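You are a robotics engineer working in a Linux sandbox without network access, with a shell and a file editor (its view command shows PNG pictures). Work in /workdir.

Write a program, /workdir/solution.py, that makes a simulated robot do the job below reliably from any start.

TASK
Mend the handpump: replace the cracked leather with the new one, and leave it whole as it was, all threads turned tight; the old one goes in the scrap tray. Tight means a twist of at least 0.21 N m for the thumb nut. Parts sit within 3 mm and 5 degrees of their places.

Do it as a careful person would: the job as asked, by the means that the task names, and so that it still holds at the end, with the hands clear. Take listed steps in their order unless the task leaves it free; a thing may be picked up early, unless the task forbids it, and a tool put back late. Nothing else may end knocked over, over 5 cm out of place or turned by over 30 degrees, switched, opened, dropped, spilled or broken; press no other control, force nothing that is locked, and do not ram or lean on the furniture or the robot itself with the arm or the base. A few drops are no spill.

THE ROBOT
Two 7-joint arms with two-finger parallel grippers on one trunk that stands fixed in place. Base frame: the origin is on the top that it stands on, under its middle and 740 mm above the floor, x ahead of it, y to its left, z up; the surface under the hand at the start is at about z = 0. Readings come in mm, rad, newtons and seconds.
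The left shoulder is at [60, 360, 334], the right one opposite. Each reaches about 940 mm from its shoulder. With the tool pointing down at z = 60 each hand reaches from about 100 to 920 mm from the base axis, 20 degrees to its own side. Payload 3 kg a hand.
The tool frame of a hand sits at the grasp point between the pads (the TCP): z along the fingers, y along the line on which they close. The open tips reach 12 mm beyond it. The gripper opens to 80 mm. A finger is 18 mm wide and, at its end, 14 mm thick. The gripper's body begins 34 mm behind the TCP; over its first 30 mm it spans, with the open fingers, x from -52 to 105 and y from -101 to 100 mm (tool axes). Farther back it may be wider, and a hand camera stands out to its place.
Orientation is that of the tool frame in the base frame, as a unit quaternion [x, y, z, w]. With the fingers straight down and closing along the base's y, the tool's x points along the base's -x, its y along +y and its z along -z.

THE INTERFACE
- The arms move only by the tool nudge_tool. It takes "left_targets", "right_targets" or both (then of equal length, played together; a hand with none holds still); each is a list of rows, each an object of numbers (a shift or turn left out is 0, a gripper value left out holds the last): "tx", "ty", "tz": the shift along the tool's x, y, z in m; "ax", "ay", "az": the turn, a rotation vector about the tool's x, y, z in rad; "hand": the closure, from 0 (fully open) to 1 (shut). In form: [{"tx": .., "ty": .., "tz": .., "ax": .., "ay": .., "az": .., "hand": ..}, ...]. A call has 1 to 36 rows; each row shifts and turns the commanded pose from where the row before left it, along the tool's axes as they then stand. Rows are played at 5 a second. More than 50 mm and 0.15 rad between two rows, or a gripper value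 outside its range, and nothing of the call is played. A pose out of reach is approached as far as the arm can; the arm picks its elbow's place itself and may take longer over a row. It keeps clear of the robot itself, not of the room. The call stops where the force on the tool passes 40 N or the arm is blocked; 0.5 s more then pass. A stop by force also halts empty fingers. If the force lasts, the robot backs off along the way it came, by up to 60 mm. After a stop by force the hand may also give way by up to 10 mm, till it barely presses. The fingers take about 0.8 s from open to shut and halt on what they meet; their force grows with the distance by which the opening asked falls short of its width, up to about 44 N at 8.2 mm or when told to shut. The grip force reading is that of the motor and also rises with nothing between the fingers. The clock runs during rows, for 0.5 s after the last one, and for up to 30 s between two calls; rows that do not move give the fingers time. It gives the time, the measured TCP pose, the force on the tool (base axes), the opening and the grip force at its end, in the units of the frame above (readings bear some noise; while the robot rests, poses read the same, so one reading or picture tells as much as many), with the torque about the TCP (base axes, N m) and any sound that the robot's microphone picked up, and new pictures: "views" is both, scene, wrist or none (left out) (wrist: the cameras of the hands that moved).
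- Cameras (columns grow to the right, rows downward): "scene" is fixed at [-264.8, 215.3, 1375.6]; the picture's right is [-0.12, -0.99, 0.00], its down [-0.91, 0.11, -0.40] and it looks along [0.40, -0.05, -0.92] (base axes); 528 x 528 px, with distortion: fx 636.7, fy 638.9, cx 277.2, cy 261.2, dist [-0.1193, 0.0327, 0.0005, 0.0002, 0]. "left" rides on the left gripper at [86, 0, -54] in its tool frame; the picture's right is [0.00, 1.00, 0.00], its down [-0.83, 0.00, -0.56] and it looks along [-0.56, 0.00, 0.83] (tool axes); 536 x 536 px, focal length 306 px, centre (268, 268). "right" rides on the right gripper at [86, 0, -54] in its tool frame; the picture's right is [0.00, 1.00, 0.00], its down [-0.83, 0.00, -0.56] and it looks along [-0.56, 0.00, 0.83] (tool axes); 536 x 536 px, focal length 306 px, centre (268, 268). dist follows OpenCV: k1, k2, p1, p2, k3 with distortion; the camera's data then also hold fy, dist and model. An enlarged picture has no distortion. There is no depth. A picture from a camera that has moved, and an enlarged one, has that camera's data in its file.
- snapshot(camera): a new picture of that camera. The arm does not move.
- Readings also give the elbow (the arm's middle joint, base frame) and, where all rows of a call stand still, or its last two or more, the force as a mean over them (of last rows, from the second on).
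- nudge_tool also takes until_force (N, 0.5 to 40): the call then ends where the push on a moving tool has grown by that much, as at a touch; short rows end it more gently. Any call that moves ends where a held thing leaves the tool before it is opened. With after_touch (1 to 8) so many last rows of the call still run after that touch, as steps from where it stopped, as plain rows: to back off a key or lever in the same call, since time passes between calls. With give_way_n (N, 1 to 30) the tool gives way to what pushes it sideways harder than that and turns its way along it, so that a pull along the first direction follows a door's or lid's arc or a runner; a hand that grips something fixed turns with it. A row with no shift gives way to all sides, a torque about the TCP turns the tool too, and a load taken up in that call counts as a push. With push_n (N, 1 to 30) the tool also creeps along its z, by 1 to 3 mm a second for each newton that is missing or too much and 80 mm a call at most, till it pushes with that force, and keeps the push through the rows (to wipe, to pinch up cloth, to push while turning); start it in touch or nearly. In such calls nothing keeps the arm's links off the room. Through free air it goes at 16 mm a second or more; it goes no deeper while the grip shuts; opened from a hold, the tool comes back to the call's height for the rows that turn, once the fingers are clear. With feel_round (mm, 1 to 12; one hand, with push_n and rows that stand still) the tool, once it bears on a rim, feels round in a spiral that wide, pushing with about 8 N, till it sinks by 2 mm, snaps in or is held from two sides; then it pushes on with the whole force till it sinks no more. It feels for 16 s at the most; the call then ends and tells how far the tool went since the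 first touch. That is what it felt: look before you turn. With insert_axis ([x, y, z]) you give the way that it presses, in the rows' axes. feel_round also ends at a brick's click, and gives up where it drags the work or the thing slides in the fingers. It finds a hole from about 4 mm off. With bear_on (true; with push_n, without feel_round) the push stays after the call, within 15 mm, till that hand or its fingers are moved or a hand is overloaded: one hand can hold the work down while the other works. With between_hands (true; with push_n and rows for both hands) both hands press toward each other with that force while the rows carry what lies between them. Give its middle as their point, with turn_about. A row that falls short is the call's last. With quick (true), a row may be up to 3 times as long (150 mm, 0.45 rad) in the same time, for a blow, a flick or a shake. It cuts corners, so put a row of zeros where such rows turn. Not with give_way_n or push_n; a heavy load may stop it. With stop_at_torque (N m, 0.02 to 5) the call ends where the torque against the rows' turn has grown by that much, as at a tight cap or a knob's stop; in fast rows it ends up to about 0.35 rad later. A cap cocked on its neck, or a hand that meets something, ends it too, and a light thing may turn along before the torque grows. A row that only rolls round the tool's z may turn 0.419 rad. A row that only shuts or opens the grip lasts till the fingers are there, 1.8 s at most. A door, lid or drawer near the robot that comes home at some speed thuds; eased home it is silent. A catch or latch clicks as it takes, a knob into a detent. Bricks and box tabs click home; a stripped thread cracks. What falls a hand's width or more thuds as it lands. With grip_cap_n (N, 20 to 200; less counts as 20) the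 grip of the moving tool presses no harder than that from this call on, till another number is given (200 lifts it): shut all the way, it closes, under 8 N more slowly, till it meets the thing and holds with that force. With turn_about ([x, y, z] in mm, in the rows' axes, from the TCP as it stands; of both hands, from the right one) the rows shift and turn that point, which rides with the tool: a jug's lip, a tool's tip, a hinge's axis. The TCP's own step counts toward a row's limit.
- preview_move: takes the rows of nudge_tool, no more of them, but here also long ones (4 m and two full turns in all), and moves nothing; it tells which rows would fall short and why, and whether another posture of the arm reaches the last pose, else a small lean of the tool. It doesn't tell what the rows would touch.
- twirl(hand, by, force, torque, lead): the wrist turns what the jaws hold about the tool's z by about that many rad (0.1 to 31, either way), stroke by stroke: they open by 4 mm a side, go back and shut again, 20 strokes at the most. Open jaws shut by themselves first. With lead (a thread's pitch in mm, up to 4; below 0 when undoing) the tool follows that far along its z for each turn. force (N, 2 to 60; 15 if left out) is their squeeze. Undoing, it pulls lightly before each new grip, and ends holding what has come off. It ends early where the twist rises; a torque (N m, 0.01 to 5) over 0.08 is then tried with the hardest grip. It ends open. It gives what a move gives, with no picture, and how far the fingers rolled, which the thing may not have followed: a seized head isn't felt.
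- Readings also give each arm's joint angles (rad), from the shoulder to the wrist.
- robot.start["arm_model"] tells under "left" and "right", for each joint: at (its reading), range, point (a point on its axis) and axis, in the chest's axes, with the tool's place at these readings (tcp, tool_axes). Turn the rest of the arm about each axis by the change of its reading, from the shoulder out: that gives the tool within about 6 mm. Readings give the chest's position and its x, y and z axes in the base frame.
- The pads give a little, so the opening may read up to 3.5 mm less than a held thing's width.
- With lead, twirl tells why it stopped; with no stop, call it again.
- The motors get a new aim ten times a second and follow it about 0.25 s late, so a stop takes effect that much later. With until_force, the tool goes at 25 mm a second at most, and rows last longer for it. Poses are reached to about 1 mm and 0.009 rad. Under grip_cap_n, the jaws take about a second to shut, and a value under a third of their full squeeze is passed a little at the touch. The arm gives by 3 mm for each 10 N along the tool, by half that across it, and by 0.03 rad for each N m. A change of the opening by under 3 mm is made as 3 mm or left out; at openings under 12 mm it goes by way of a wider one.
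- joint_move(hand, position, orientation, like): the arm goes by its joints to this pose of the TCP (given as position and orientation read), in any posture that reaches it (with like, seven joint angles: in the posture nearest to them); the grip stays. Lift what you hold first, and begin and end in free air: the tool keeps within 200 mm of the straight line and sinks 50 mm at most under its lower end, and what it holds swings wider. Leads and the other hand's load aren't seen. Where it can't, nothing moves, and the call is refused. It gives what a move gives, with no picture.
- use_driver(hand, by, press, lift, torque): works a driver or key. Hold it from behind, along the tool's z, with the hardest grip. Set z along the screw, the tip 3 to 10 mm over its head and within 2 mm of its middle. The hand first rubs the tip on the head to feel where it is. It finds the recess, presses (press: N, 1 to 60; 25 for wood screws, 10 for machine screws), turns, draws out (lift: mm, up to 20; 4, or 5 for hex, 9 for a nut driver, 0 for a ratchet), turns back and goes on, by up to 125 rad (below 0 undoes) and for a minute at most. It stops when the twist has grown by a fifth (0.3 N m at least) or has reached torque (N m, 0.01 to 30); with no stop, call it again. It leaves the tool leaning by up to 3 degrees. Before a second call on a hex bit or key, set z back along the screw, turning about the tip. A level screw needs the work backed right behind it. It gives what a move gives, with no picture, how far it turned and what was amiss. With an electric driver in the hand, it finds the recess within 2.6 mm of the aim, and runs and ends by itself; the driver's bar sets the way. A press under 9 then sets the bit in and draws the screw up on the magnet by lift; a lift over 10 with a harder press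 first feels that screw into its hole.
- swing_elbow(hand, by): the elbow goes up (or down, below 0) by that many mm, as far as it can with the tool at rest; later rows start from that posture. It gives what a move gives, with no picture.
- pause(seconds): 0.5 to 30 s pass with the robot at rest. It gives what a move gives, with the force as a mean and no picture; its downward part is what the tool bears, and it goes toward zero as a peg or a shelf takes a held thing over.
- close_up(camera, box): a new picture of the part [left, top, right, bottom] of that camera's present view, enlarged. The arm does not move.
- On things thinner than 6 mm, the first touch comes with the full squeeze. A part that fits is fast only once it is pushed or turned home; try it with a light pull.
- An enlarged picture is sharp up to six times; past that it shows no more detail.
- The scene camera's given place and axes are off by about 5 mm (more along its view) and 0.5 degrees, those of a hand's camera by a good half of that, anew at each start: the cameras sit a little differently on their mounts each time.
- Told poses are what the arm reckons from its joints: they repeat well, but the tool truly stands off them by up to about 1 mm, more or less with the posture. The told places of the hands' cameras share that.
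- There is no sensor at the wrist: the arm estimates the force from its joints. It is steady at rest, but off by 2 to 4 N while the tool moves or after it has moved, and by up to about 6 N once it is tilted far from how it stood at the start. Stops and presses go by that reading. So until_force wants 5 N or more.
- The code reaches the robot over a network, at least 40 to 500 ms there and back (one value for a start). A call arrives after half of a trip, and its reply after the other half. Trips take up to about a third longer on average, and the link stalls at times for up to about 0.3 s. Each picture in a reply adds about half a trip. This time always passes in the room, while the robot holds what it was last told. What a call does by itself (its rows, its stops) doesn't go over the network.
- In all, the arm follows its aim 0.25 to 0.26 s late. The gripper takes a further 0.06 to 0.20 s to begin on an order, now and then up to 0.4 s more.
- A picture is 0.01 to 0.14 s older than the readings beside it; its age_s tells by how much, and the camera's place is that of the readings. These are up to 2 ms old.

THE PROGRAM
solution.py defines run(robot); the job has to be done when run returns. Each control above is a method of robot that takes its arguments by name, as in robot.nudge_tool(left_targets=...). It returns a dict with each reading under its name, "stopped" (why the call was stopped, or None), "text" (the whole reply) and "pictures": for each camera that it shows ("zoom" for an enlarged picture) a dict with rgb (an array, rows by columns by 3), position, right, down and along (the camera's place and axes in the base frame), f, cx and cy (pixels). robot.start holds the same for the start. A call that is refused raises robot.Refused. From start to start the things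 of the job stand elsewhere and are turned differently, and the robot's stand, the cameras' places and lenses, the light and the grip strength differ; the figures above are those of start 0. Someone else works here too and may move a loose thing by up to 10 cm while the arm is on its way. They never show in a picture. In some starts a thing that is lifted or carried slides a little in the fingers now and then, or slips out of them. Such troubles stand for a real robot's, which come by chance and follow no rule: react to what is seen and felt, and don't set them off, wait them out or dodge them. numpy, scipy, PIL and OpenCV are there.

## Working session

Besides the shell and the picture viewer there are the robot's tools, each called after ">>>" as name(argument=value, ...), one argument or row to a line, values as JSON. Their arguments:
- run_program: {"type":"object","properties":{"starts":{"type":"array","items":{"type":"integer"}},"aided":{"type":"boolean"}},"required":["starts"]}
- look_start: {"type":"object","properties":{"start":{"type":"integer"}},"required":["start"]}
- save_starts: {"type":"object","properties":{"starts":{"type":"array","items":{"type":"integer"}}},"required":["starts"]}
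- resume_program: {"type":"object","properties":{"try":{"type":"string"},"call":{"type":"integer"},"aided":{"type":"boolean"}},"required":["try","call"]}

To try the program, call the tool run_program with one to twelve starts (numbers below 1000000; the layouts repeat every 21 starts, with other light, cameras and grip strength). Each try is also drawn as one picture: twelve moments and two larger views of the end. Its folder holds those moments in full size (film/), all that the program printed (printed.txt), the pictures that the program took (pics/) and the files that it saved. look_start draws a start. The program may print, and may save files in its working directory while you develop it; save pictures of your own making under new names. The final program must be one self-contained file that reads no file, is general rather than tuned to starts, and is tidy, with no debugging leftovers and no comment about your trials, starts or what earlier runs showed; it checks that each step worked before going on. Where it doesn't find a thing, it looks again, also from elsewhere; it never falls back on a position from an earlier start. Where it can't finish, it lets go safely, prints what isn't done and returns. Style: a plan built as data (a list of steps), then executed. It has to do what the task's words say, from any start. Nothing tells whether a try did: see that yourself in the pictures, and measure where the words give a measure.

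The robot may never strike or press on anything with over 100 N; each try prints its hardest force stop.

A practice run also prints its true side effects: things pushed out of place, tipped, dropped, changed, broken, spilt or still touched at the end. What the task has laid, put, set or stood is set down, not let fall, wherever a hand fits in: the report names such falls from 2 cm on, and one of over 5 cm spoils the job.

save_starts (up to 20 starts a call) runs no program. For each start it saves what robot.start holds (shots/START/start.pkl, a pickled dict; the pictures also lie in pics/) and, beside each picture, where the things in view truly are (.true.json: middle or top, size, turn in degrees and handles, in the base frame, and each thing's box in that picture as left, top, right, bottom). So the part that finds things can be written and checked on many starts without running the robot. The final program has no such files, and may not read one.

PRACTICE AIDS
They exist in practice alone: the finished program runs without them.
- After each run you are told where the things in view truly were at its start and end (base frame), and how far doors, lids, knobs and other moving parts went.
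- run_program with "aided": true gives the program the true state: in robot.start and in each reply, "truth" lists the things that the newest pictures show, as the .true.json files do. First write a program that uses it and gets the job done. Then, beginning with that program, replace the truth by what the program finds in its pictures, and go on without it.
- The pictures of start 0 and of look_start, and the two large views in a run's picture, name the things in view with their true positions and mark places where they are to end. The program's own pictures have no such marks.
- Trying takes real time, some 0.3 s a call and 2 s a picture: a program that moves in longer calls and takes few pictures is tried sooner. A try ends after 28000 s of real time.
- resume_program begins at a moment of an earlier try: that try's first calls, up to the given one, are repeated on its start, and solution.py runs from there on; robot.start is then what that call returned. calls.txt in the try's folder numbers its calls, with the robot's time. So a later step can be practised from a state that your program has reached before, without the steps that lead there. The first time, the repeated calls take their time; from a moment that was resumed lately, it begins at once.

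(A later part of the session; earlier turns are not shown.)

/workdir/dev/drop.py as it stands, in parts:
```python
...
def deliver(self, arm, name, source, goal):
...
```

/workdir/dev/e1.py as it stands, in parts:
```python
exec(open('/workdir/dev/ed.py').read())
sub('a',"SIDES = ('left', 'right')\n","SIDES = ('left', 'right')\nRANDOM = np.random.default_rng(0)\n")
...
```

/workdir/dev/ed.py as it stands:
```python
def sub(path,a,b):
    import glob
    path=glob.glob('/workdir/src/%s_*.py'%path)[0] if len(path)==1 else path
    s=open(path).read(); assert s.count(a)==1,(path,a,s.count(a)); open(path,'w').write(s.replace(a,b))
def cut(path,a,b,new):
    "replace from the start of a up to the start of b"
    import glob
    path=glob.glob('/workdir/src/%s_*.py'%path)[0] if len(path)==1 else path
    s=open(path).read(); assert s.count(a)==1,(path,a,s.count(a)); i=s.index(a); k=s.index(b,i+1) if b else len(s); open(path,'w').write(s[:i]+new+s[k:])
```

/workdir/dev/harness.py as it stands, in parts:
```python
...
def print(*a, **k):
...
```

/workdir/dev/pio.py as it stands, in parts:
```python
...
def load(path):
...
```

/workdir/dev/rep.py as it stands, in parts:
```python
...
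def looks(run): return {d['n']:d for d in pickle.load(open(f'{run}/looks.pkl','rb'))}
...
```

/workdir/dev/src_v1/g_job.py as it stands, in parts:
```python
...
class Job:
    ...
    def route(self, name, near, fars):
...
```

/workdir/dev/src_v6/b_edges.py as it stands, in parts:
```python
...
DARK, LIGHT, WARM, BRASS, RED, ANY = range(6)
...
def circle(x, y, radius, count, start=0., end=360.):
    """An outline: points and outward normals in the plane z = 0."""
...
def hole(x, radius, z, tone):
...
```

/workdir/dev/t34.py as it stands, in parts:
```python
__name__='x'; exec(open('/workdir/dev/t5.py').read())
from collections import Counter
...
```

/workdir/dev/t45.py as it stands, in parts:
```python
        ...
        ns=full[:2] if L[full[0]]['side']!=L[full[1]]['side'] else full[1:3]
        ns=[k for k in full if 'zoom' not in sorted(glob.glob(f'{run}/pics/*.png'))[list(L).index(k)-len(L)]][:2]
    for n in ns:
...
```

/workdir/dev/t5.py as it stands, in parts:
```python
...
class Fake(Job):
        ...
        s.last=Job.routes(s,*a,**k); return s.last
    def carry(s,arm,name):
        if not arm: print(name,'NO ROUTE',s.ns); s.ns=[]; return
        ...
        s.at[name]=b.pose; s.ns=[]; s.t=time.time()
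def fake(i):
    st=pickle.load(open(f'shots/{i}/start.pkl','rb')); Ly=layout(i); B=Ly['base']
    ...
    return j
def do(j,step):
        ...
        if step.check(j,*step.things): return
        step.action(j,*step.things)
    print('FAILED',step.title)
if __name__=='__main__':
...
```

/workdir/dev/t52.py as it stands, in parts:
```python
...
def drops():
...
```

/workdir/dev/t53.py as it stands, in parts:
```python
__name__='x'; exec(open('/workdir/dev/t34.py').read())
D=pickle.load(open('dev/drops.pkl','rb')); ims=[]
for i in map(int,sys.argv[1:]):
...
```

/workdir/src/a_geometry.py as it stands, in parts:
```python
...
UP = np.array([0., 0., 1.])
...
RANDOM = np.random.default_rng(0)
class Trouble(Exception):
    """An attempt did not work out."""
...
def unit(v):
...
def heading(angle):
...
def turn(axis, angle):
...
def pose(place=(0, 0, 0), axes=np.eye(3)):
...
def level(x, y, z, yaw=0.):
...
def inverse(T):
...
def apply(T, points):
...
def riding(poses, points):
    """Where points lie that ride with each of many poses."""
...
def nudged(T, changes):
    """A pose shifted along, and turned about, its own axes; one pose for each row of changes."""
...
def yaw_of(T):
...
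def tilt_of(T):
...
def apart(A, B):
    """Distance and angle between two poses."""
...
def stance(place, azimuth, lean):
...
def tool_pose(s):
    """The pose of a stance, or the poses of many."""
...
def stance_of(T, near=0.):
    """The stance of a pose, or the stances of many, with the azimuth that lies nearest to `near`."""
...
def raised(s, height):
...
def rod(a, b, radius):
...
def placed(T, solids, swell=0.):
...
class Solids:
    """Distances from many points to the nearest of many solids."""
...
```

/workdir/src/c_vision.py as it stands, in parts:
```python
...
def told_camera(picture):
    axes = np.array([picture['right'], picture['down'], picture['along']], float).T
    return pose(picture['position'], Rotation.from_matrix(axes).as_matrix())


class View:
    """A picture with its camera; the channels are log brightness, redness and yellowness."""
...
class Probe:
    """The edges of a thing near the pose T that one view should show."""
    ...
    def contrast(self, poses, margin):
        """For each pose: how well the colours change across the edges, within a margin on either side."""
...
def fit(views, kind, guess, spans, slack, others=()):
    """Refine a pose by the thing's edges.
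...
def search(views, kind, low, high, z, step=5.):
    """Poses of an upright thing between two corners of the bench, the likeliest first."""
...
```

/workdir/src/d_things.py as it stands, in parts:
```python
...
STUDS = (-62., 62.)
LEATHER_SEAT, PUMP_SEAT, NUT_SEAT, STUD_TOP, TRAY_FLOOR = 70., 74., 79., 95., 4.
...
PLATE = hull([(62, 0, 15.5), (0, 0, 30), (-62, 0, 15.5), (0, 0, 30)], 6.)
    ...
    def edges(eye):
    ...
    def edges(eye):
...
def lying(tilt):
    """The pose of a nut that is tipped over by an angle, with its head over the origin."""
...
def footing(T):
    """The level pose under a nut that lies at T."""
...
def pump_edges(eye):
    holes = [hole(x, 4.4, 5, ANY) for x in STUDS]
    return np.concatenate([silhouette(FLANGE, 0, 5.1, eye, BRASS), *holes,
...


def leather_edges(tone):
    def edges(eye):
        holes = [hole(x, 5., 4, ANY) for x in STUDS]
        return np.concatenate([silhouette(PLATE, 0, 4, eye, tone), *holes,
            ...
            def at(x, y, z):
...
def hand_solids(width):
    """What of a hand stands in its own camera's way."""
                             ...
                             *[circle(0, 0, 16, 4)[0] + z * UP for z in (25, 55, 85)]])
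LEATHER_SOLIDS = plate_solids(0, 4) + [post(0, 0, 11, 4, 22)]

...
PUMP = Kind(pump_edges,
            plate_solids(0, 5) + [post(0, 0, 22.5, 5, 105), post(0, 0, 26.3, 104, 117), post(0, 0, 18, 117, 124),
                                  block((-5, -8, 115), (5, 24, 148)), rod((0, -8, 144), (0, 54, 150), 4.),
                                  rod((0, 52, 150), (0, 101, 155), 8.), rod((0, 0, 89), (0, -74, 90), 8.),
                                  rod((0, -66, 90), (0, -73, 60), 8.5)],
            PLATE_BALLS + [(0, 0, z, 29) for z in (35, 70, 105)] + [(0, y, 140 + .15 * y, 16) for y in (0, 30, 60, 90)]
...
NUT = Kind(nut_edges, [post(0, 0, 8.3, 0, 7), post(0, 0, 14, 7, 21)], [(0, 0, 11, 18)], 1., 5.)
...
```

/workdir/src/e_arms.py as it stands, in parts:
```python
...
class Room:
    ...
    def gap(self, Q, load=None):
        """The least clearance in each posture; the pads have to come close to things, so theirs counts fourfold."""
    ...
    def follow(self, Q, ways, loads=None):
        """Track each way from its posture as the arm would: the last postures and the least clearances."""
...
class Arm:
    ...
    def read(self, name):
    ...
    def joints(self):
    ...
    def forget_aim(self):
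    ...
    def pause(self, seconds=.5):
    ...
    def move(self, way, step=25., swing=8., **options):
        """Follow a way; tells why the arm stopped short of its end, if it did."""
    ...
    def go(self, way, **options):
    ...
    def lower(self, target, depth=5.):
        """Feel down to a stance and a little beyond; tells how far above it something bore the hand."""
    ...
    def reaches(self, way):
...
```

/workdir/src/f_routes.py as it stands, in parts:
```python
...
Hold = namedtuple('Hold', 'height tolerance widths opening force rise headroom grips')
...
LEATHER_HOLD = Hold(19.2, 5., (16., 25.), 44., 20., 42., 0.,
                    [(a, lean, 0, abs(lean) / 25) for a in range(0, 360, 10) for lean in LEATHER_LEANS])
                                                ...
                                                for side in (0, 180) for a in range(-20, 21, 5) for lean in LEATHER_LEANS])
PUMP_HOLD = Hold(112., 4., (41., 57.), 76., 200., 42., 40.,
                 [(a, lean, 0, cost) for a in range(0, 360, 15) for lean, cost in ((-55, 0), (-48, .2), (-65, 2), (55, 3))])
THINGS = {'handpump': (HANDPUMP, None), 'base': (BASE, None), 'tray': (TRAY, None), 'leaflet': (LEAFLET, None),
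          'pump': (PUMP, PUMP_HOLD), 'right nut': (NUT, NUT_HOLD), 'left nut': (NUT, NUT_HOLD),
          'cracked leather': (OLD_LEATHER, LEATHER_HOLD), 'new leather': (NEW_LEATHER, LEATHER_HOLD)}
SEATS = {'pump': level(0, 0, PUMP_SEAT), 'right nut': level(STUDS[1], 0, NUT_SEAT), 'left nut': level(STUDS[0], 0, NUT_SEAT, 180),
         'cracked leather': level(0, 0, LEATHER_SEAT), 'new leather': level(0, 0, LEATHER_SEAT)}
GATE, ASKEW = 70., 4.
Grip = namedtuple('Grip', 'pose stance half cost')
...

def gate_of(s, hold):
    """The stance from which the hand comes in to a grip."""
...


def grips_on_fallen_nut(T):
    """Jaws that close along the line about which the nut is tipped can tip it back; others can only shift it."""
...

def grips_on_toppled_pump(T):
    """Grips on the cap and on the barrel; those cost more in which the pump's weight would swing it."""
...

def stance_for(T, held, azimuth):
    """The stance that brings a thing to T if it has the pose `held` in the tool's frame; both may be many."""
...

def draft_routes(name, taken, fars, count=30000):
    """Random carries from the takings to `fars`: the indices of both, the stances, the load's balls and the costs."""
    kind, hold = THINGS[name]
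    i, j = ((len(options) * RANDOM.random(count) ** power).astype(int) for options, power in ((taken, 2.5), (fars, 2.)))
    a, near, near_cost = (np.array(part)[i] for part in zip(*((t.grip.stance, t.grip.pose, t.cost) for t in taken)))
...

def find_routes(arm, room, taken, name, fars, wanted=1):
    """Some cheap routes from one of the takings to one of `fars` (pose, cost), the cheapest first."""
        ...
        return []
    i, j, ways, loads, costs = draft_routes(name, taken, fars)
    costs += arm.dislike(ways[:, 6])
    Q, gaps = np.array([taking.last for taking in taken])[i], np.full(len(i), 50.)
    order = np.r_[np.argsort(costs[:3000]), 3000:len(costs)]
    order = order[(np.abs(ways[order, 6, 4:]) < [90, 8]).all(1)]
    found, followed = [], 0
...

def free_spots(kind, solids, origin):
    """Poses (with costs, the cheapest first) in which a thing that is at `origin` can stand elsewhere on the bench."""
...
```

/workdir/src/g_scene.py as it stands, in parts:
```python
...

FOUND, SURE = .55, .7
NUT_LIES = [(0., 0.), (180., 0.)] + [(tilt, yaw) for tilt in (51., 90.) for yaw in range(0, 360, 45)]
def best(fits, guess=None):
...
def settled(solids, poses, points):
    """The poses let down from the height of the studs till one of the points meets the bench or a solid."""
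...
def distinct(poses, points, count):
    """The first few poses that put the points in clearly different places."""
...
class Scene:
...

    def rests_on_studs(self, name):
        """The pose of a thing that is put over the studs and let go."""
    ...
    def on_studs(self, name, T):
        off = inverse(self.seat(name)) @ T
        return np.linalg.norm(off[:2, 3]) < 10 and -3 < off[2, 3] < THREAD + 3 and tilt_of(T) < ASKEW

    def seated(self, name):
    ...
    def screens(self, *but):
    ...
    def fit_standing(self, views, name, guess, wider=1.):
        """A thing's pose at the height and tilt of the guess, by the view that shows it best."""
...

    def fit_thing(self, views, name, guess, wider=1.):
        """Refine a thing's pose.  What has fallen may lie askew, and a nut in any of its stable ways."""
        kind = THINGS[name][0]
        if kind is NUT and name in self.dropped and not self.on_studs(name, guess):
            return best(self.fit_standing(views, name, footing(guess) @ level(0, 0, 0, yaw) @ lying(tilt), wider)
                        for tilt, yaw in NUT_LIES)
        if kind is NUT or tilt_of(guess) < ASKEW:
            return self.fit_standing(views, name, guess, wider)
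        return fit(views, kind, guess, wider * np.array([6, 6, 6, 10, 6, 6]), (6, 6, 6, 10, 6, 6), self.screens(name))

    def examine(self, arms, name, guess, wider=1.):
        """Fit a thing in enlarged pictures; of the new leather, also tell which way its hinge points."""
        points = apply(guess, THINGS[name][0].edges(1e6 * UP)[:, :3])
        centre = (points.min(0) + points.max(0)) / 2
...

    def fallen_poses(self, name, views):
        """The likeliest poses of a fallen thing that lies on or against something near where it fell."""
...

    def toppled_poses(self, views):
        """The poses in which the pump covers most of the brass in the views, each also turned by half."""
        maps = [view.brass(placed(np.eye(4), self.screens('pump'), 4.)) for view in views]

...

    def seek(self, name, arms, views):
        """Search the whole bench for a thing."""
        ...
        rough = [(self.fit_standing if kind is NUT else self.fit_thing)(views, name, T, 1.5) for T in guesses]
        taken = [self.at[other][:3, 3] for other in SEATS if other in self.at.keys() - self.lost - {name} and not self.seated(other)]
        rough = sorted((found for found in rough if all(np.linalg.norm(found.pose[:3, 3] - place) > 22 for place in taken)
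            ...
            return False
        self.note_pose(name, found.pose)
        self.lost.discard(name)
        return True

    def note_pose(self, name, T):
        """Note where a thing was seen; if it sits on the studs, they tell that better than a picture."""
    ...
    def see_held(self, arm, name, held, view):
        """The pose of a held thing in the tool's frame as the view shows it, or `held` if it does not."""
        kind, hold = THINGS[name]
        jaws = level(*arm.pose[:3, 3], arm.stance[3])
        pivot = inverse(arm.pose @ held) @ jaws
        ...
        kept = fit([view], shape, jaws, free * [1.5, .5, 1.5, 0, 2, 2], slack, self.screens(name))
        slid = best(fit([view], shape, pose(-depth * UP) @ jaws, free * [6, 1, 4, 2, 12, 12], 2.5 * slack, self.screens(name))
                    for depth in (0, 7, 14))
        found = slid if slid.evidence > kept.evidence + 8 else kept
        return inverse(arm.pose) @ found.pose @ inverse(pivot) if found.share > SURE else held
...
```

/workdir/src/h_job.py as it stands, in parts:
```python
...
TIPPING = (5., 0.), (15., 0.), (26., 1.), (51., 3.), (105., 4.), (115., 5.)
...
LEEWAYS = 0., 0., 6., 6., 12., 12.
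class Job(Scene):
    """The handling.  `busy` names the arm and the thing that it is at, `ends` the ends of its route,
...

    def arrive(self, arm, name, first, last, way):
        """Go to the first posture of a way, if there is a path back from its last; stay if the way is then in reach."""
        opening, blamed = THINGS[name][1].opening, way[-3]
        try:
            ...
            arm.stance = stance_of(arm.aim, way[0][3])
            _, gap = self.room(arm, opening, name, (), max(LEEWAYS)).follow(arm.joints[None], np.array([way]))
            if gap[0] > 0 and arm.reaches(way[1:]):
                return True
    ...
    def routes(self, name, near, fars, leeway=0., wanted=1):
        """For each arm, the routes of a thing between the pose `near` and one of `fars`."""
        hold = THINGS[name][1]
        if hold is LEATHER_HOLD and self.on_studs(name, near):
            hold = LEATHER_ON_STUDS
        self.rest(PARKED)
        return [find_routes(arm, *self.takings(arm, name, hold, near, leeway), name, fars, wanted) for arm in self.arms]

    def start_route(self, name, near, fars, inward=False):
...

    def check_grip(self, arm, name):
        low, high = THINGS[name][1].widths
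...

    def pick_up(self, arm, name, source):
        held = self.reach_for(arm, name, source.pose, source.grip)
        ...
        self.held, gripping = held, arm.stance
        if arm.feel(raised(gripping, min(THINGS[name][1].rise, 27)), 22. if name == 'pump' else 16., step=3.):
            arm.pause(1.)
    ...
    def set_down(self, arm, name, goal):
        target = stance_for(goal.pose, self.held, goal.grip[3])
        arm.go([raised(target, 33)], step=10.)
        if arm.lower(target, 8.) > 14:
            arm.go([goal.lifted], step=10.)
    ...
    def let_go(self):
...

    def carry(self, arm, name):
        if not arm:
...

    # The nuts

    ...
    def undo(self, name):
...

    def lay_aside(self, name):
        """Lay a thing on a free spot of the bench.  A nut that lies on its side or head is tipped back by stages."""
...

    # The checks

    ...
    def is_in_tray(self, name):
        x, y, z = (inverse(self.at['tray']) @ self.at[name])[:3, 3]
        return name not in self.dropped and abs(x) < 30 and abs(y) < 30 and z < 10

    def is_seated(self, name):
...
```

View /workdir/dev/v.jpg

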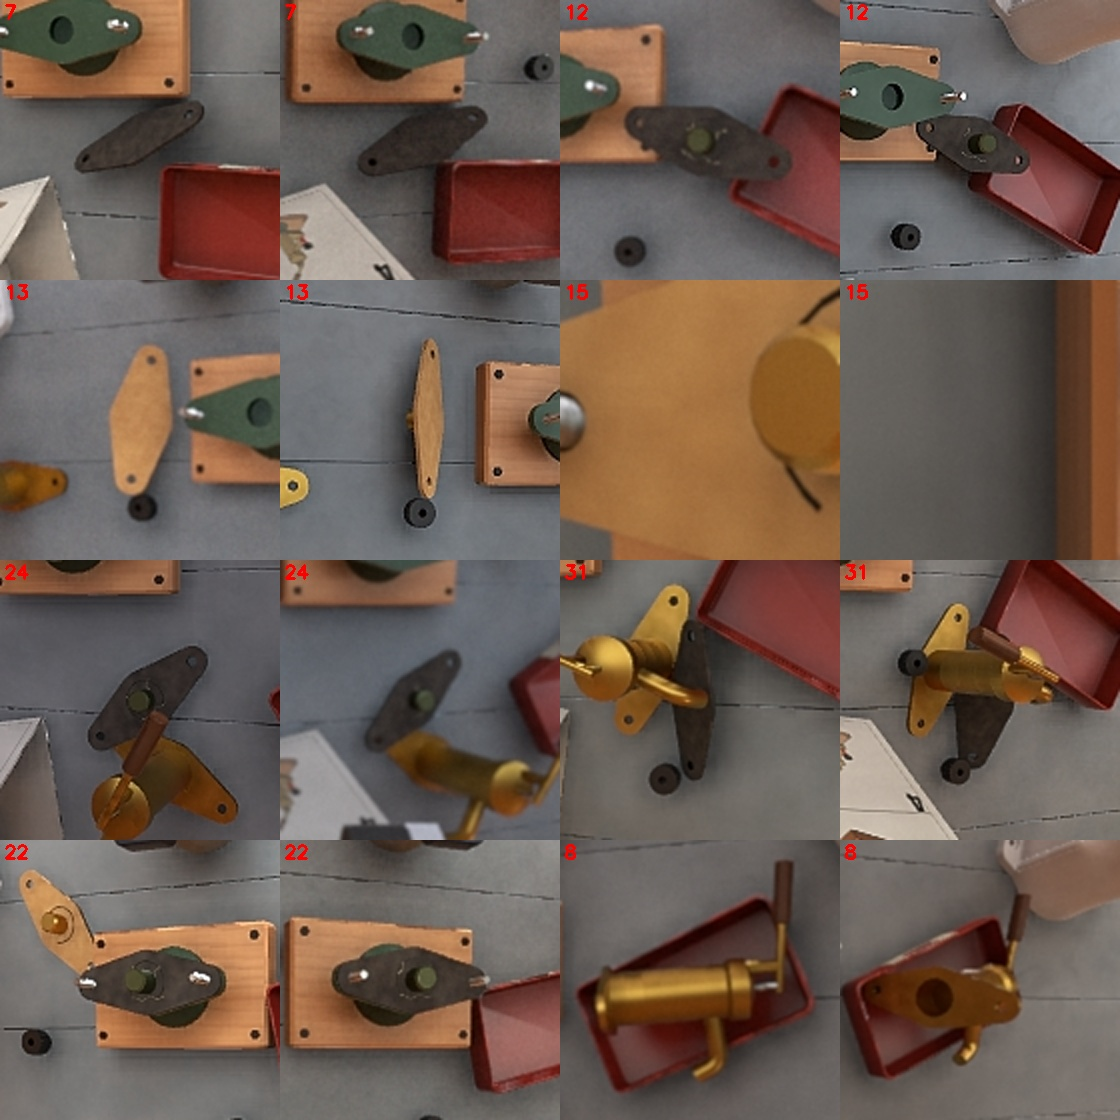

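```bash
cd /workdir && rm -rf dev/src_v7 && cp -r src dev/src_v7 && cat > /tmp/e.py <<'EOF'
exec(open('/workdir/dev/ed.py').read())
# ---- routes
sub('f',"""PUMP_HOLD = Hold(""","""LEATHER_PINCH = Hold(16., 5., (-1., 12.), 64., 20., 42., 0., [])
PUMP_HOLD = Hold(""")
sub('f',"""def gate_of(s, hold):""","""def hold_for(name, T):
    hold = THINGS[name][1]
    return LEATHER_PINCH if hold is LEATHER_HOLD and tilt_of(T) > 90 else hold


def gate_of(s, hold):""")
cut('f',"def grips_on_toppled_pump(T):","def stance_for(",'''def grips_on_overturned_leather(T):
    """Pinches across the plate, beside the knob; as the jaws close they stand the plate on its edge."""
    return [Grip(T, stance(apply(T, (x, 0, 2)) * [1, 1, 0] + LEATHER_PINCH.height * UP, yaw_of(T) + 180 * (x * way < 0), way * lean),
                 0, lean / 25) for x in (-32, 32) for way in (1, -1) for lean in (0, 10, 20, 30, 40)]


def grips_on_loose_pump(T):
    """Grips on the cap and on the barrel; those cost more in which the pump's weight would swing it."""
    tools = [T @ tool_pose(stance(z * UP, a, lean)) for z in (60, 75, 112) for a in range(0, 360, 10)
             for lean in (-48, -55, -62, -70, -78, -86, 55, 70)]
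    return [Grip(T, stance_of(tool), 0, (np.cross(apply(T, 60 * UP) - tool[:3, 3], UP) @ tool[:3, 1] / 20) ** 2) for tool in tools]


def grips_on(kind, hold, T):
    if hold is LEATHER_PINCH:
        return grips_on_overturned_leather(T)
    if kind is NUT and tilt_of(T) > ASKEW:
        return grips_on_fallen_nut(T)
    if kind is PUMP and (tilt_of(T) > ASKEW or T[2, 3] < LEATHER_SEAT):
        return grips_on_loose_pump(T)
    return [Grip(T, stance_of(T @ tool_pose(stance(hold.height * UP, a, lean))), *rest) for a, lean, *rest in hold.grips]


''')
sub('f','''def draft_routes(name, taken, fars, count=30000):
    """Random carries from the takings to `fars`: the indices of both, the stances, the load's balls and the costs."""
    kind, hold = THINGS[name]
''','''def draft_routes(kind, hold, taken, fars, count=30000):
    """Random carries from the takings to `fars`: the indices of both, the stances, the load's balls and the costs."""
''')
sub('f','def find_routes(arm, room, taken, name, fars, wanted=1):','def find_routes(arm, room, taken, kind, hold, fars, wanted=1):')
sub('f','draft_routes(name, taken, fars)\n','draft_routes(kind, hold, taken, fars)\n')
sub('f','< [90, 8]).all(1)]','< [90, 25 if hold is LEATHER_PINCH else 8]).all(1)]')
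cut('f','def free_spots(',None,'''def free_spots(kind, solids, lanes, origin):
    """Poses (with costs, the cheapest first) in which a thing that is at `origin` can stand elsewhere on the bench,
    clear of the solids and, if possible, off the lanes."""
    poses = np.array([level(x, y, 0, yaw) for x in range(90, 421, 30) for y in range(-420, 391, 30) for yaw in range(0, 360, 30)])
    balls = np.array(kind.balls + [(0, 0, 110, 30)], float)
    free, off_lanes = ((Solids(some).distance(riding(poses, balls)) - balls[:, 3]).min(1) for some in (solids, lanes))
    wanted = 120 if tilt_of(origin) > ASKEW else 55 if kind is NUT else 80
    away = np.linalg.norm(poses[:, :2, 3] - origin[:2, 3], axis=1)
    cost = away / 250 + np.maximum(wanted - free, 0) / 20 + np.maximum(80 - off_lanes, 0) / 40
    return [(poses[i], cost[i]) for i in np.argsort(cost) if free[i] > 15 and away[i] > 70][:1500]


def tipped(T, angle):
    """How a thing that lies at T would lie over the origin if it were tipped back by an angle."""
    axes = Rotation.from_rotvec(angle * unit(np.cross(T[:3, 2], UP)), degrees=True).as_matrix()
    return pose(axes=axes) @ pose(T[2, 3] * UP, T[:3, :3])
''')
# ---- scene
sub('g','and -3 < off[2, 3] <','and -6 < off[2, 3] <')
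cut('g','    def fit_thing(','    def examine(','''    def fit_thing(self, views, name, guess, wider=1.):
        """Refine a thing's pose.  What has fallen may lie askew, and a nut in any of its stable ways."""
        kind = THINGS[name][0]
        if kind is not NUT and tilt_of(guess) > ASKEW:
            spans = np.array([6, 6, 6, 10, 6, 6])
            guess, wider = fit(views, kind, guess, wider * spans, spans, self.screens(name)).pose, .4
        found = self.fit_standing(views, name, guess, wider)
        if kind is NUT and (name in self.dropped or found.share < PLAIN) and not self.on_studs(name, guess):
            return best(self.fit_standing(views, name, footing(guess) @ level(0, 0, 0, yaw) @ lying(tilt), wider)
                        for tilt, yaw in NUT_LIES)
        return found

''')
sub('g','FOUND, SURE = .55, .7','FOUND, SURE, PLAIN = .55, .7, .8')
cut('g','    def fallen_poses(','    def toppled_poses(','''    def fallen_poses(self, name, views, count=50000):
        """The likeliest poses of a fallen thing that lies on or against something near where it fell, or upside down."""
        kind, poses = THINGS[name][0], []
        above = level(*self.at[name][:2, 3], 30)
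        for roll, spread in [(0, 0)] if kind is NUT else [(0, 20), (140, 6), (-140, 6)]:
            places = nudged(above, RANDOM.uniform(-1, 1, (count, 6)) * [130, 130, 0, 0, 0, 90 * (kind is not NUT)])
            tilts = RANDOM.normal([0, 0, 0, roll, 0, 0], [0, 0, 0, spread, .6 * spread, 0], (count, 6))
            batch = settled(Solids(self.screens(name)), places @ nudged(np.eye(4), tilts), [(0, 0, 0)] if kind is NUT else LEATHER_TIPS)
            scores = sum(Probe(view, kind, above @ pose(axes=turn('x', roll)), []).contrast(batch, 6.) for view in views)
            poses += distinct(batch[np.argsort(-scores)[:400]], PLATE[0], 10 if spread > 10 else 4)
        return poses

    def resting(self, name, T):
        """A pose that is about level and close above or below a support, put flat on that."""
        flat = settled(Solids(self.screens(name)), level(*T[:3, 3], yaw_of(T))[None], [(0, 0, 0)])[0]
        return flat if name in SEATS and tilt_of(T) < ASKEW and abs(flat[2, 3] - T[2, 3]) < 8 else T

''')
sub('d','LEATHER_SOLIDS = plate','LEATHER_TIPS = np.r_[PLATE[0][::3], circle(0, 0, 11, 6)[0] + 22 * UP]\nLEATHER_SOLIDS = plate')
cut('g','        taken = [self.at[other]','        self.note_pose(name, found.pose)\n        self.lost.discard','''        taken = [self.at[other][:2, 3] for other in SEATS if other in self.at.keys() - self.lost - {name} and not self.seated(other)]
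        rough = sorted((found for found in rough if all(np.linalg.norm(found.pose[:2, 3] - place) > 22 for place in taken)
                        and found.share > .35), key=lambda found: -found.evidence)
        poses = distinct([self.resting(name, found.pose) for found in rough], np.r_[inner, [22 * UP]], 4)
        found = best(self.examine(arms, name, T) for T in poses)
        if found.evidence < 10 or found.share < (SURE if name in SEATS and self.on_studs(name, found.pose) else FOUND):
            return False
''')
sub('g','''        kind, hold = THINGS[name]
        jaws =''','''        kind, hold = THINGS[name][0], self.hold(name)
        jaws =''')
sub('g','''        slid = best(fit([view], shape, pose(-depth * UP) @ jaws, free * [6, 1, 4, 2, 12, 12], 2.5 * slack, self.screens(name))
                    for depth in (0, 7, 14))
''','''        slides = [(0, 0, -depth, 0, 0, 0) for depth in (0, 7, 14)] + [(0, 0, 0, 0, a, 0) for a in (-40, -20, 20, 40) if kind is PUMP]
        slid = best(fit([view], shape, T, free * [6, 1, 4, 2, 12, 12], 2.5 * slack, self.screens(name))
                    for T in nudged(jaws, np.array(slides, float)))
''')
sub('g','''    def rests_on_studs(self, name):''','''    def hold(self, name):
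        return hold_for(name, self.at[name])

    def rests_on_studs(self, name):''')
# ---- job
sub('h','opening, blamed = THINGS[name][1].opening, way[-3]','opening, blamed = self.hold(name).opening, way[-3]')
sub('h','''        hold = THINGS[name][1]
        if hold is LEATHER_HOLD and self.on_studs''','''        kind, hold = THINGS[name][0], hold_for(name, near)
        if hold is LEATHER_HOLD and self.on_studs''')
sub('h','near, leeway), name, fars, wanted)','near, leeway), kind, hold, fars, wanted)')
sub('h','''        kind, hold = THINGS[name]
        found = self.examine([arm]''','''        kind, hold = THINGS[name][0], self.hold(name)
        found = self.examine([arm]''')
cut('h','    def check_grip(','    def pick_up(','''    def has_hold(self, arm, name):
        low, high = self.hold(name).widths
        return low < arm.width < high

    def check_grip(self, arm, name):
        if not self.has_hold(arm, name):
            self.lost.add(name)
            raise Trouble(f'the jaws do not hold the {name}')

''')
sub('h','min(THINGS[name][1].rise, 27)','min(self.hold(name).rise, 27)')
sub('h','''        arm.go([raised(target, 33)], step=10.)
        if arm.lower(target, 8.) > 14:''','''        if np.abs(target - goal.grip)[3:].max() > 8 and not self.is_clear(arm, name, [arm.stance, raised(target, 33), target]):
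            target = goal.grip
        arm.go([raised(target, 33)], step=10.)
        if arm.lower(target, 8.) > (30 if name in self.dropped else 14):''')
sub('h','''            _, gap = self.room(arm, opening, name, (), max(LEEWAYS)).follow(arm.joints[None], np.array([way]))
            if gap[0] > 0 and arm.reaches(way[1:]):''','''            if self.is_clear(arm, name, way) and arm.reaches(way[1:]):''')
sub('h','''    def arrive(self, arm''','''    def is_clear(self, arm, name, way):
        room = self.room(arm, self.hold(name).opening, name, (), max(LEEWAYS))
        return room.follow(arm.joints[None], np.array([way]))[1][0] > 0

    def arrive(self, arm''')
sub('h','''        hold = THINGS[name][1]
        s = arm.stance if''','''        hold = self.hold(name)
        s = arm.stance if''')
cut('h','    def carry(','    # The nuts','''    def carry(self, name, near, fars, inward=False):
        """Carry a thing from `near` to one of `fars`, or the other way; tells whether an arm had a route."""
        arm = self.start_route(name, near, fars, inward)
        if arm:
            self.pick_up(arm, name, self.ends[0])
            self.deliver(arm, name, *self.ends)
            self.let_go()
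        return bool(arm)

    def give_up(self, arm, name):
        """Note that a thing has to be searched for under the hand; if it still hangs in the jaws, lower it till it is borne."""
        self.at[name], self.held = level(*arm.pose[:2, 3], 0, yaw_of(arm.pose @ self.held)), None
        self.lost.add(name)
        self.dropped.add(name)
        if arm.width > 4:
            arm.move([raised(arm.stance, -arm.stance[2])], step=4., until_force=10.)
            arm.forget_aim()

    def make_safe(self):
        """After a trouble: take what is lifted back, or else on to its goal, and draw the hand away."""
        if not self.busy:
            return
        arm, name = self.busy
        arm.shunned.append(arm.stance)
        ways = [1, -1]
        while self.held is not None:
            arm.pause(1.5)
            try:
                if ways and self.has_hold(arm, name):
                    self.deliver(arm, name, *self.ends[::ways.pop()])
                else:
                    self.give_up(arm, name)
            except Trouble as why:
                print(why)
        self.let_go()

''')
cut('h','    def lay_aside(','    # The checks','''    def spots(self, name):
        """Free spots for a thing, off the lanes from the base to the tray and to what is yet to be fetched."""
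        ends = {'tray', 'new leather', *self.dropped} - {name}
        lanes = [rod(self.at['base'][:3, 3] + UP, self.at[end][:3, 3] * [1, 1, 0], 1.)._replace(swell=60.) for end in ends]
        return free_spots(THINGS[name][0], self.screens(name), lanes, self.at[name])

    def handy(self, name, spots, goal):
        """Those of the spots from where an arm can carry a thing to its goal."""
        routes = itertools.chain(*self.routes(name, goal, spots, wanted=60))
        return sorted(((route.far.pose, route.cost) for route in routes), key=lambda far: far[1])

    def choices(self, name, goal):
        """Lists of poses in which to lay a thing down, the best list first.  What is overturned is tipped back by stages."""
        kind, T, spots = THINGS[name][0], self.at[name], self.spots(name)
        if kind is NUT and tilt_of(T) > ASKEW:
            stages = [(lying(tilt), more) for tilt, more in TIPPING if tilt < max(tilt_of(T) - 20, 6)]
            yield [(spot @ lie, cost + more) for spot, cost in spots for lie, more in stages]
            yield [(spot @ lying(tilt_of(T)), cost) for spot, cost in spots]
        elif self.hold(name) is LEATHER_PINCH:
            for angle in (20., 0.):
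                yield [(spot @ tipped(T, angle), cost) for spot, cost in spots]
        else:
            if not self.seated(name):
                yield self.handy(name, spots, goal)
            yield spots

    def lay_aside(self, name, goal=None):
        """Lay a thing on a free spot of the bench; if no arm has a way to it, move its nearest neighbour instead."""
        if THINGS[name][0] is NUT and self.seated(name) and name not in self.loose:
            return self.undo(name)
        distance = {other: apart(self.at[other], self.at[name])[0] for other in SEATS if other == name or self.at[other][2, 3] < 2}
        for thing in sorted((other for other in distance if distance[other] < 250), key=distance.get):
            choices = self.choices(thing, goal if thing == name and goal is not None else self.rests_on_studs(thing))
            if any(fars and self.carry(thing, self.at[thing], fars) for fars in choices):
                return None
        raise Trouble(f'neither arm has a way to carry the {name}')

    def scrap(self, name):
        T = self.at[name]
        fars = [(self.at['tray'] @ level(0, 0, TRAY_FLOOR, way + yaw), abs(yaw) / 30)
                for yaw in sorted(range(-24, 25, 6), key=abs) for way in (0, 180)]
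        if tilt_of(T) > 90 or not self.carry(name, T, fars):
            self.lay_aside(name, fars[0][0])

    def put_on(self, name):
        T = self.at[name]
        fars = [(T @ level(0, 0, 0, yaw), 0.) for yaw in (range(0, 360, 10) if THINGS[name][0] is NUT else [0])]
        if tilt_of(T) > ASKEW or not self.carry(name, self.rests_on_studs(name), fars, inward=True):
            self.lay_aside(name)

''')
sub('h','''        x, y, z = (inverse(self.at['tray']) @ self.at[name])[:3, 3]
        return name not in self.dropped and abs(x) < 30 and abs(y) < 30 and z < 10
''','''        return (np.abs(apply(inverse(self.at['tray']) @ self.at[name], PLATE[0])) < [101, 56, 55]).all()
''')
EOF
python3 /tmp/e.py && python3 dev/build.py dev && cat > dev/t54.py <<'EOF'
__name__='x'; exec(open('/workdir/dev/t34.py').read())
def rview(run,n):
    L=looks(run); d=L[n]; best_=None
    fs=sorted(glob.glob(f'{run}/pics/*.png')); k=list(L).index(n)-len(L)
    for kk in sorted(range(-len(fs),0),key=lambda x:abs(x-k)):
        p=load(fs[kk])
        if abs(p['f']-306)<25 and np.linalg.norm(np.array(p['position'])-(d['pose']@d['mount'])[:3,3])<15: break
    v=View(p,d['pose']@d['mount'],placed(d['pose'],hand_solids(d['width']))); v.rgb=p['rgb']; v.d=d; return v
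D=pickle.load(open('dev/drops.pkl','rb'))
class Eye:
    def __init__(s,v): s.v=v
    def look(s,*a): return s.v
def setup(i):
    run,name,n,t=D[i]; views=[rview(run,n),rview(run,n+1)]; j=fake(0); j.at=dict(views[0].d['at']); j.lost={name}; j.dropped={name}
    return j,views,name,t
if sys.argv[0].endswith('t54.py'):
  ims=[]
  for i in map(int,sys.argv[1:]):
    j,views,name,t=setup(i); t0=time.time(); out=[]; ex=j.examine
    j.examine=lambda *a:(out.append(ex(*a)) or out[-1])
    ok=j.seek(name,[Eye(v) for v in views],views); T=j.at[name]; c=apply(T,(0,11,82) if name=='pump' else (0,0,11))
    print(i,name[:7],ok,'err',(c-t['centre']).round(),'tilt %.0f/%s'%(tilt_of(T),t.get('tilt')),[(round(f.share,2),f.evidence,int(tilt_of(f.pose))) for f in out],'%.0fs'%(time.time()-t0),flush=True)
EOF
(OMP_NUM_THREADS=1 python3 dev/t54.py 2 3 5 7 10 12 13 15 > /tmp/a.txt 2>&1 &  OMP_NUM_THREADS=1 python3 dev/t54.py 16 22 24 26 27 29 31 33 > /tmp/b.txt 2>&1; wait); cat /tmp/a.txt /tmp/b.txt
```

```text
2011 lines
2 cracked True err [-1.  1. -0.] tilt 0/0 [(0.96, 184, 0), (0.62, 42, 0), (0.63, 37, 5), (0.66, 21, 150)] 17s
3 new lea True err [-1. -1. -0.] tilt 0/0 [(1.0, 188, 0), (1.0, 188, 0), (1.0, 118, 177), (0.76, 47, 10)] 16s
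5 right n True err [ 4. -5.  1.] tilt 90/90 [(0.8, 86, 89), (0.72, 64, 89), (0.79, 37, 90), (0.96, 26, 50)] 10s
7 cracked True err [-7. -5. 14.] tilt 39/140 [(0.78, 116, 38), (0.79, 80, 141), (0.63, 48, 0), (0.63, 36, 2)] 19s
10 cracked True err [11.  7. 13.] tilt 45/140 [(0.82, 73, 136), (0.7, 75, 44), (0.67, 57, 0), (0.78, 57, 39)] 20s
12 cracked True err [-1. -0. -5.] tilt 6/4 [(0.76, 95, 5), (0.76, 22, 132), (0.6, 34, 0), (0.56, 11, 45)] 20s
13 new lea True err [-0. 12. 13.] tilt 39/140 [(0.9, 158, 39), (0.96, 130, 140), (0.82, 65, 27), (0.56, 10, 30)] 19s
15 cracked True err [ 51. 136. -23.] tilt 0/11 [(0.92, 137, 0), (1.0, 66, 155), (1.0, 66, 147), (0.86, 53, 105)] 19s
16 new lea True err [-161.  102.   -0.] tilt 0/0 [(0.97, 192, 0), (1.0, 66, 156), (0.56, 9, 158), (0.53, 5, 30)] 17s
22 cracked True err [ 0. -1.  0.] tilt 0/0 [(0.73, 75, 0), (0.73, 77, 0), (0.72, 57, 177), (0.74, 59, 177)] 17s
24 cracked True err [ 2. -1. -3.] tilt 0/3 [(0.91, 163, 0), (0.63, 45, 0), (0.57, 14, 22), (0.7, 26, 164)] 20s
26 cracked True err [ 0. -1. -6.] tilt 4/0 [(0.99, 199, 4), (0.95, 184, 0), (1.0, 132, 177), (1.0, 132, 175)] 19s
27 new lea True err [-1. -2. -0.] tilt 9/0 [(0.98, 197, 9), (0.97, 190, 0), (1.0, 132, 171), (1.0, 132, 170)] 20s
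29 cracked True err [-3.  1. -0.] tilt 0/0 [(0.71, 54, 0), (0.81, 41, 111), (0.67, 54, 0), (0.54, 5, 173)] 19s
31 cracked False err [-37.  42.  -3.] tilt 0/143 [(0.65, 50, 0), (0.72, 28, 137), (0.66, 44, 0), (0.73, 30, 137)] 19s
33 cracked True err [-6. -6. -0.] tilt 0/0 [(0.88, 119, 0), (0.87, 113, 0), (0.81, 40, 161), (0.6, 37, 0)] 16s
```

```bash
cd /workdir && cat > /tmp/e.py <<'EOF'
exec(open('/workdir/dev/ed.py').read())
cut('g','    def seek(','    def note_pose(','''    def credit(self, name, found):
        """The evidence for a pose.  A leather's counts less if it is askew, and far less if nothing bears it on some side."""
        if THINGS[name][1] is not LEATHER_HOLD or tilt_of(found.pose) < .5:
            return found.evidence
        points = apply(found.pose, np.r_[PLATE[0], LEATHER_TIPS])
        gaps = np.minimum(Solids(self.screens(name)).distance(points), points[:, 2])
        contacts = points[gaps < gaps.min() + 5] - found.pose[:3, 3]
        return found.evidence * (.9 if (contacts @ heading(np.arange(0, 360, 30)).T).max(0).min() > -10 else .5)

    def guesses(self, name, views):
        """Rough poses in which the views may show a thing."""
        kind = THINGS[name][0]
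        known, inner = Solids(self.screens(name)), kind.edges(1e6 * UP)[:, :3] * [.85, .85, 1] + UP
        guesses = [T for T in search(views, kind, (-120, -560), (620, 640), 0.)
                   if (known.distance(apply(T, inner)) > 0).mean() > .95][:6]
        if name in SEATS:
            guesses = [settled(known, T[None], [(0, 0, 0)])[0] for T in guesses]
        if name in self.at:
            guesses += [self.at[name]]
        if name in self.dropped:
            guesses += [self.rests_on_studs(name)] + ([] if kind is PUMP else self.fallen_poses(name, views))
        return guesses + (self.toppled_poses(views) if kind is PUMP else [])

    def seek(self, name, arms, views):
        """Search the whole bench for a thing.  The bare base has a leather's outline, so more is asked of a fit there."""
        kind = THINGS[name][0]
        taken = [self.at[other][:2, 3] for other in SEATS if other in self.at.keys() - self.lost - {name} and not self.seated(other)]
        rough = [(self.fit_standing if kind is NUT else self.fit_thing)(views, name, T, 1.5) for T in self.guesses(name, views)]
        rough = [self.resting(name, found.pose) for found in sorted(rough, key=lambda found: -self.credit(name, found))
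                 if found.share > .35 and all(np.linalg.norm(found.pose[:2, 3] - place) > 22 for place in taken)]
        fits = [self.examine(arms, name, T) for T in distinct(rough, [(30, 0, 0), (0, 0, 22)], 4)]
        fits = [found for found in fits if found.evidence >= 10
                and found.share > (SURE if name in SEATS and self.on_studs(name, found.pose) else FOUND)]
        if fits:
            self.note_pose(name, max(fits, key=lambda found: self.credit(name, found)).pose)
            self.lost.discard(name)
        return bool(fits)

''')
EOF
python3 /tmp/e.py && (OMP_NUM_THREADS=1 python3 dev/t54.py 2 3 5 7 10 12 13 0 8 17 > /tmp/a.txt 2>&1 &  OMP_NUM_THREADS=1 python3 dev/t54.py 22 24 26 27 29 31 33 20 23 28 > /tmp/b.txt 2>&1; wait); cat /tmp/a.txt /tmp/b.txt
```

```text
2 cracked True err [-1.  1. -0.] tilt 0/0 [(0.96, 184, 0), (0.62, 42, 0), (0.63, 37, 5), (0.69, 49, 176)] 18s
3 new lea True err [-1. -1. -0.] tilt 0/0 [(1.0, 188, 0), (1.0, 188, 0), (1.0, 116, 177), (0.75, 46, 10)] 19s
5 right n True err [ 5. -4.  1.] tilt 90/90 [(0.78, 80, 89), (0.74, 69, 50), (0.67, 41, 90), (0.96, 25, 50)] 10s
7 cracked True err [3. 0. 0.] tilt 141/140 [(0.79, 80, 141), (0.79, 118, 38), (0.63, 47, 0), (0.55, 11, 0)] 20s
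10 cracked True err [-1.  2. -4.] tilt 136/140 [(0.83, 75, 136), (0.66, 56, 0), (0.79, 40, 141), (0.69, 70, 45)] 18s
12 cracked True err [-1.  0. -5.] tilt 8/4 [(0.76, 97, 7), (0.6, 34, 0), (0.66, 28, 171), (0.69, 23, 135)] 18s
13 new lea True err [-0. 12. 13.] tilt 39/140 [(0.9, 158, 39), (0.96, 130, 140), (0.82, 66, 27), (0.42, -5, 0)] 18s
0 pump True err [ 3. -0. -2.] tilt 41/41 [(0.85, 220, 41), (0.73, 158, 40), (0.43, -20, 51), (0.43, -21, 54)] 24s
8 pump True err [245. 429.  16.] tilt 52/108 [(0.72, 21, 51), (0.71, 20, 51), (0.48, -7, 0), (0.31, -12, 53)] 8s
17 pump True err [-57.   5.  43.] tilt 0/115 [(0.71, 141, 0), (0.62, 79, 0), (0.61, 71, 0), (0.5, -1, 0)] 18s
22 cracked True err [ 0. -1.  0.] tilt 0/0 [(0.74, 81, 0), (0.73, 77, 0), (0.72, 56, 176), (0.69, 49, 177)] 19s
24 cracked True err [ 2. -1. -3.] tilt 0/3 [(0.91, 161, 0), (0.62, 21, 0), (0.56, 15, 7), (0.63, 18, 137)] 19s
26 cracked True err [-1. -6. -0.] tilt 0/0 [(0.99, 199, 4), (0.95, 182, 0), (1.0, 132, 175), (0.56, 16, 12)] 19s
27 new lea True err [ 2. -1. -0.] tilt 0/0 [(0.97, 190, 0), (0.97, 190, 0), (1.0, 132, 172), (1.0, 132, 171)] 18s
29 cracked True err [-2.  1. -0.] tilt 0/0 [(0.68, 48, 0), (0.82, 42, 111), (0.66, 53, 0), (0.61, 21, 15)] 18s
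31 cracked True err [ 1. -4. -3.] tilt 0/143 [(0.65, 50, 0), (0.63, 38, 0), (0.69, 25, 138), (0.64, 19, 139)] 18s
33 cracked True err [-6. -6. -0.] tilt 0/0 [(0.89, 120, 0), (0.87, 111, 0), (0.61, 40, 0), (0.65, 31, 24)] 17s
20 pump True err [ 2. -5. -4.] tilt 111/111 [(0.91, 218, 110), (0.73, 127, 110), (0.65, 46, 124), (0.56, 17, 119)] 21s
23 pump True err [-2.  0. -1.] tilt 94/96 [(0.78, 161, 94), (0.71, 116, 94), (0.77, 66, 88), (0.65, 44, 87)] 21s
28 pump True err [-2.  0. -3.] tilt 113/114 [(0.79, 162, 112), (0.67, 95, 112), (0.46, -11, 82), (0.42, -22, 84)] 21s
```

```bash
cd /workdir && ls dev/keep/033/033_start85/pics | head -4; ls dev/keep/033/033_start85/pics/*.png | wc -l; python3 -c "
import pickle; print(len(pickle.load(open('dev/keep/033/033_start85/looks.pkl','rb'))))"; ls dev/keep/033/033_start85/pics | tail -3; cat > /tmp/e.py <<'EOF'
exec(open('/workdir/dev/ed.py').read())
sub('d',"holes = [hole(x, 5., 4, ANY) for x in STUDS]","holes = [hole(x, 5., 4 * (eye[2] > 0), ANY) for x in STUDS]")
sub('d',"holes = [hole(x, 4.4, 5, ANY) for x in STUDS]","holes = [hole(x, 4.4, 5 * (eye[2] > 0), ANY) for x in STUDS]")
sub('g',"self.screens('pump'), 4.)","self.screens('pump', 'tray'), 4.)")
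sub('g',"heading(np.arange(0, 360, 30)).T).max(0).min() > -10","heading(np.arange(0, 360, 10)).T).max(0).min() > -8")
EOF
python3 /tmp/e.py && (OMP_NUM_THREADS=1 python3 dev/t54.py 7 10 12 13  > /tmp/a.txt 2>&1 &  OMP_NUM_THREADS=1 python3 dev/t54.py 31 8 8 20 > /tmp/b.txt 2>&1; wait); cat /tmp/a.txt /tmp/b.txt
```

```text
000_left.json
000_left.png
000_right.json
000_right.png
303
300
987_zoom.png
998_zoom.json
998_zoom.png
7 cracked True err [ 3.  0. -0.] tilt 141/140 [(0.82, 122, 141), (0.79, 118, 38), (0.63, 47, 0), (0.59, 23, 0)] 22s
10 cracked True err [ 1.  2. -3.] tilt 136/140 [(0.71, 72, 135), (0.67, 57, 0), (0.74, 47, 136), (0.71, 76, 44)] 23s
12 cracked True err [  1.   1. -22.] tilt 171/4 [(0.73, 78, 171), (0.93, 68, 118), (0.6, 34, 0), (0.45, -7, 54)] 23s
13 new lea True err [ 1.  0. -1.] tilt 141/140 [(0.97, 184, 140), (0.9, 158, 39), (0.82, 66, 26), (0.46, -3, 0)] 21s
31 cracked True err [ 1. -4. -3.] tilt 0/143 [(0.64, 48, 0), (0.64, 42, 0), (0.74, 25, 122), (0.42, -14, 117)] 22s
8 pump True err [ 1. -1. -3.] tilt 107/108 [(0.78, 169, 106), (0.67, 100, 105), (0.61, 30, 21), (0.43, -18, 37)] 24s
8 pump True err [-1. -0. -3.] tilt 107/108 [(0.8, 180, 106), (0.67, 102, 105), (0.72, 80, 114), (0.48, -5, 0)] 23s
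20 pump True err [ 2. -5. -4.] tilt 111/111 [(0.91, 230, 110), (0.7, 115, 109), (0.64, 39, 114), (0.56, 20, 116)] 23s
```

```bash
cd /workdir && cat > /tmp/e.py <<'EOF'
exec(open('/workdir/dev/ed.py').read())
sub('g',"""        fits = [self.examine(arms, name, T) for T in distinct(rough, [(30, 0, 0), (0, 0, 22)], 4)]
""","""        if THINGS[name][1] is LEATHER_HOLD and name in self.dropped:
            rough = [self.resting(name, T @ face) for T in rough for face in LEATHER_FACES]
        fits = [self.examine(arms, name, T) for T in distinct(rough, [(0, 0, 0), (0, 0, 22)], 6 if name in self.dropped else 3)]
""")
sub('d','LEATHER_TIPS =',"LEATHER_FACES = np.eye(4), pose(4 * UP, turn('x', 180))\nLEATHER_TIPS =")
cut('dev/t5.py','    def carry(s,arm,name):','def fake(i)','''    def carry(s,name,*a,**k):
        ok=Job.carry(s,name,*a,**k)
        if not ok: print(name,'NO ROUTE',s.ns); s.ns=[]
        return ok
    def pick_up(s,*a): pass
    def let_go(s): pass
    def deliver(s,arm,name,a,b):
        c=s.last[arm is s.arms[1]][0].cost
        print('%-9s'%name[:9],arm.side[0],'c%.1f'%c,s.ns,a.grip[[0,1,3,4]].round(),b.grip[[0,1,3,4]].round(),'via' if np.abs((a.over+b.over)/2-a.via).max()>1 else '','path',*s.paths,'t %.0f'%(time.time()-s.t),flush=True)
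        s.at[name]=b.pose; s.ns=[]; s.t=time.time(); s.dropped.discard(name)
''')
sub('dev/t5.py','        step.action(j,*step.things)\n','        try: step.action(j,*step.things)\n        except Trouble as e: print(e)\n')
EOF
python3 /tmp/e.py && (OMP_NUM_THREADS=1 python3 dev/t5.py 0 1 2 3 4 5 6 7 8 9 10 > dev/t5a.txt 2>&1 &  OMP_NUM_THREADS=1 python3 dev/t5.py 11 12 13 14 15 16 17 18 19 20 > dev/t5b.txt 2>&1; wait); cat dev/t5a.txt dev/t5b.txt | grep -v -E '^(left|right) nut . c[0-3]' | sed -e 's/  */ /g' -e 's/\[ /[/g' -e 's/\. / /g' -e 's/\.\]/]/g' -e 's/path.*t /t/' | cut -c1-110
```

```text
Still running in the background as job /tmp/bash_jobs.1000/9036a7ae8faa (pid 4820).
```

```bash
cd /workdir; ls /tmp/bash_jobs.1000/9036a7ae8faa; cat /tmp/bash_jobs.1000/9036a7ae8faa/rc; pgrep -af t5.py; wc -l dev/t5a.txt dev/t5b.txt; grep -c LEATHER_FACES src/*.py
```

```text
pid
rc
stderr
stdout
waiter
0
  101 dev/t5a.txt
   92 dev/t5b.txt
  193 total
src/a_geometry.py:0
src/b_edges.py:0
src/c_vision.py:0
src/d_things.py:1
src/e_arms.py:0
src/f_routes.py:0
src/g_scene.py:1
src/h_job.py:0
```

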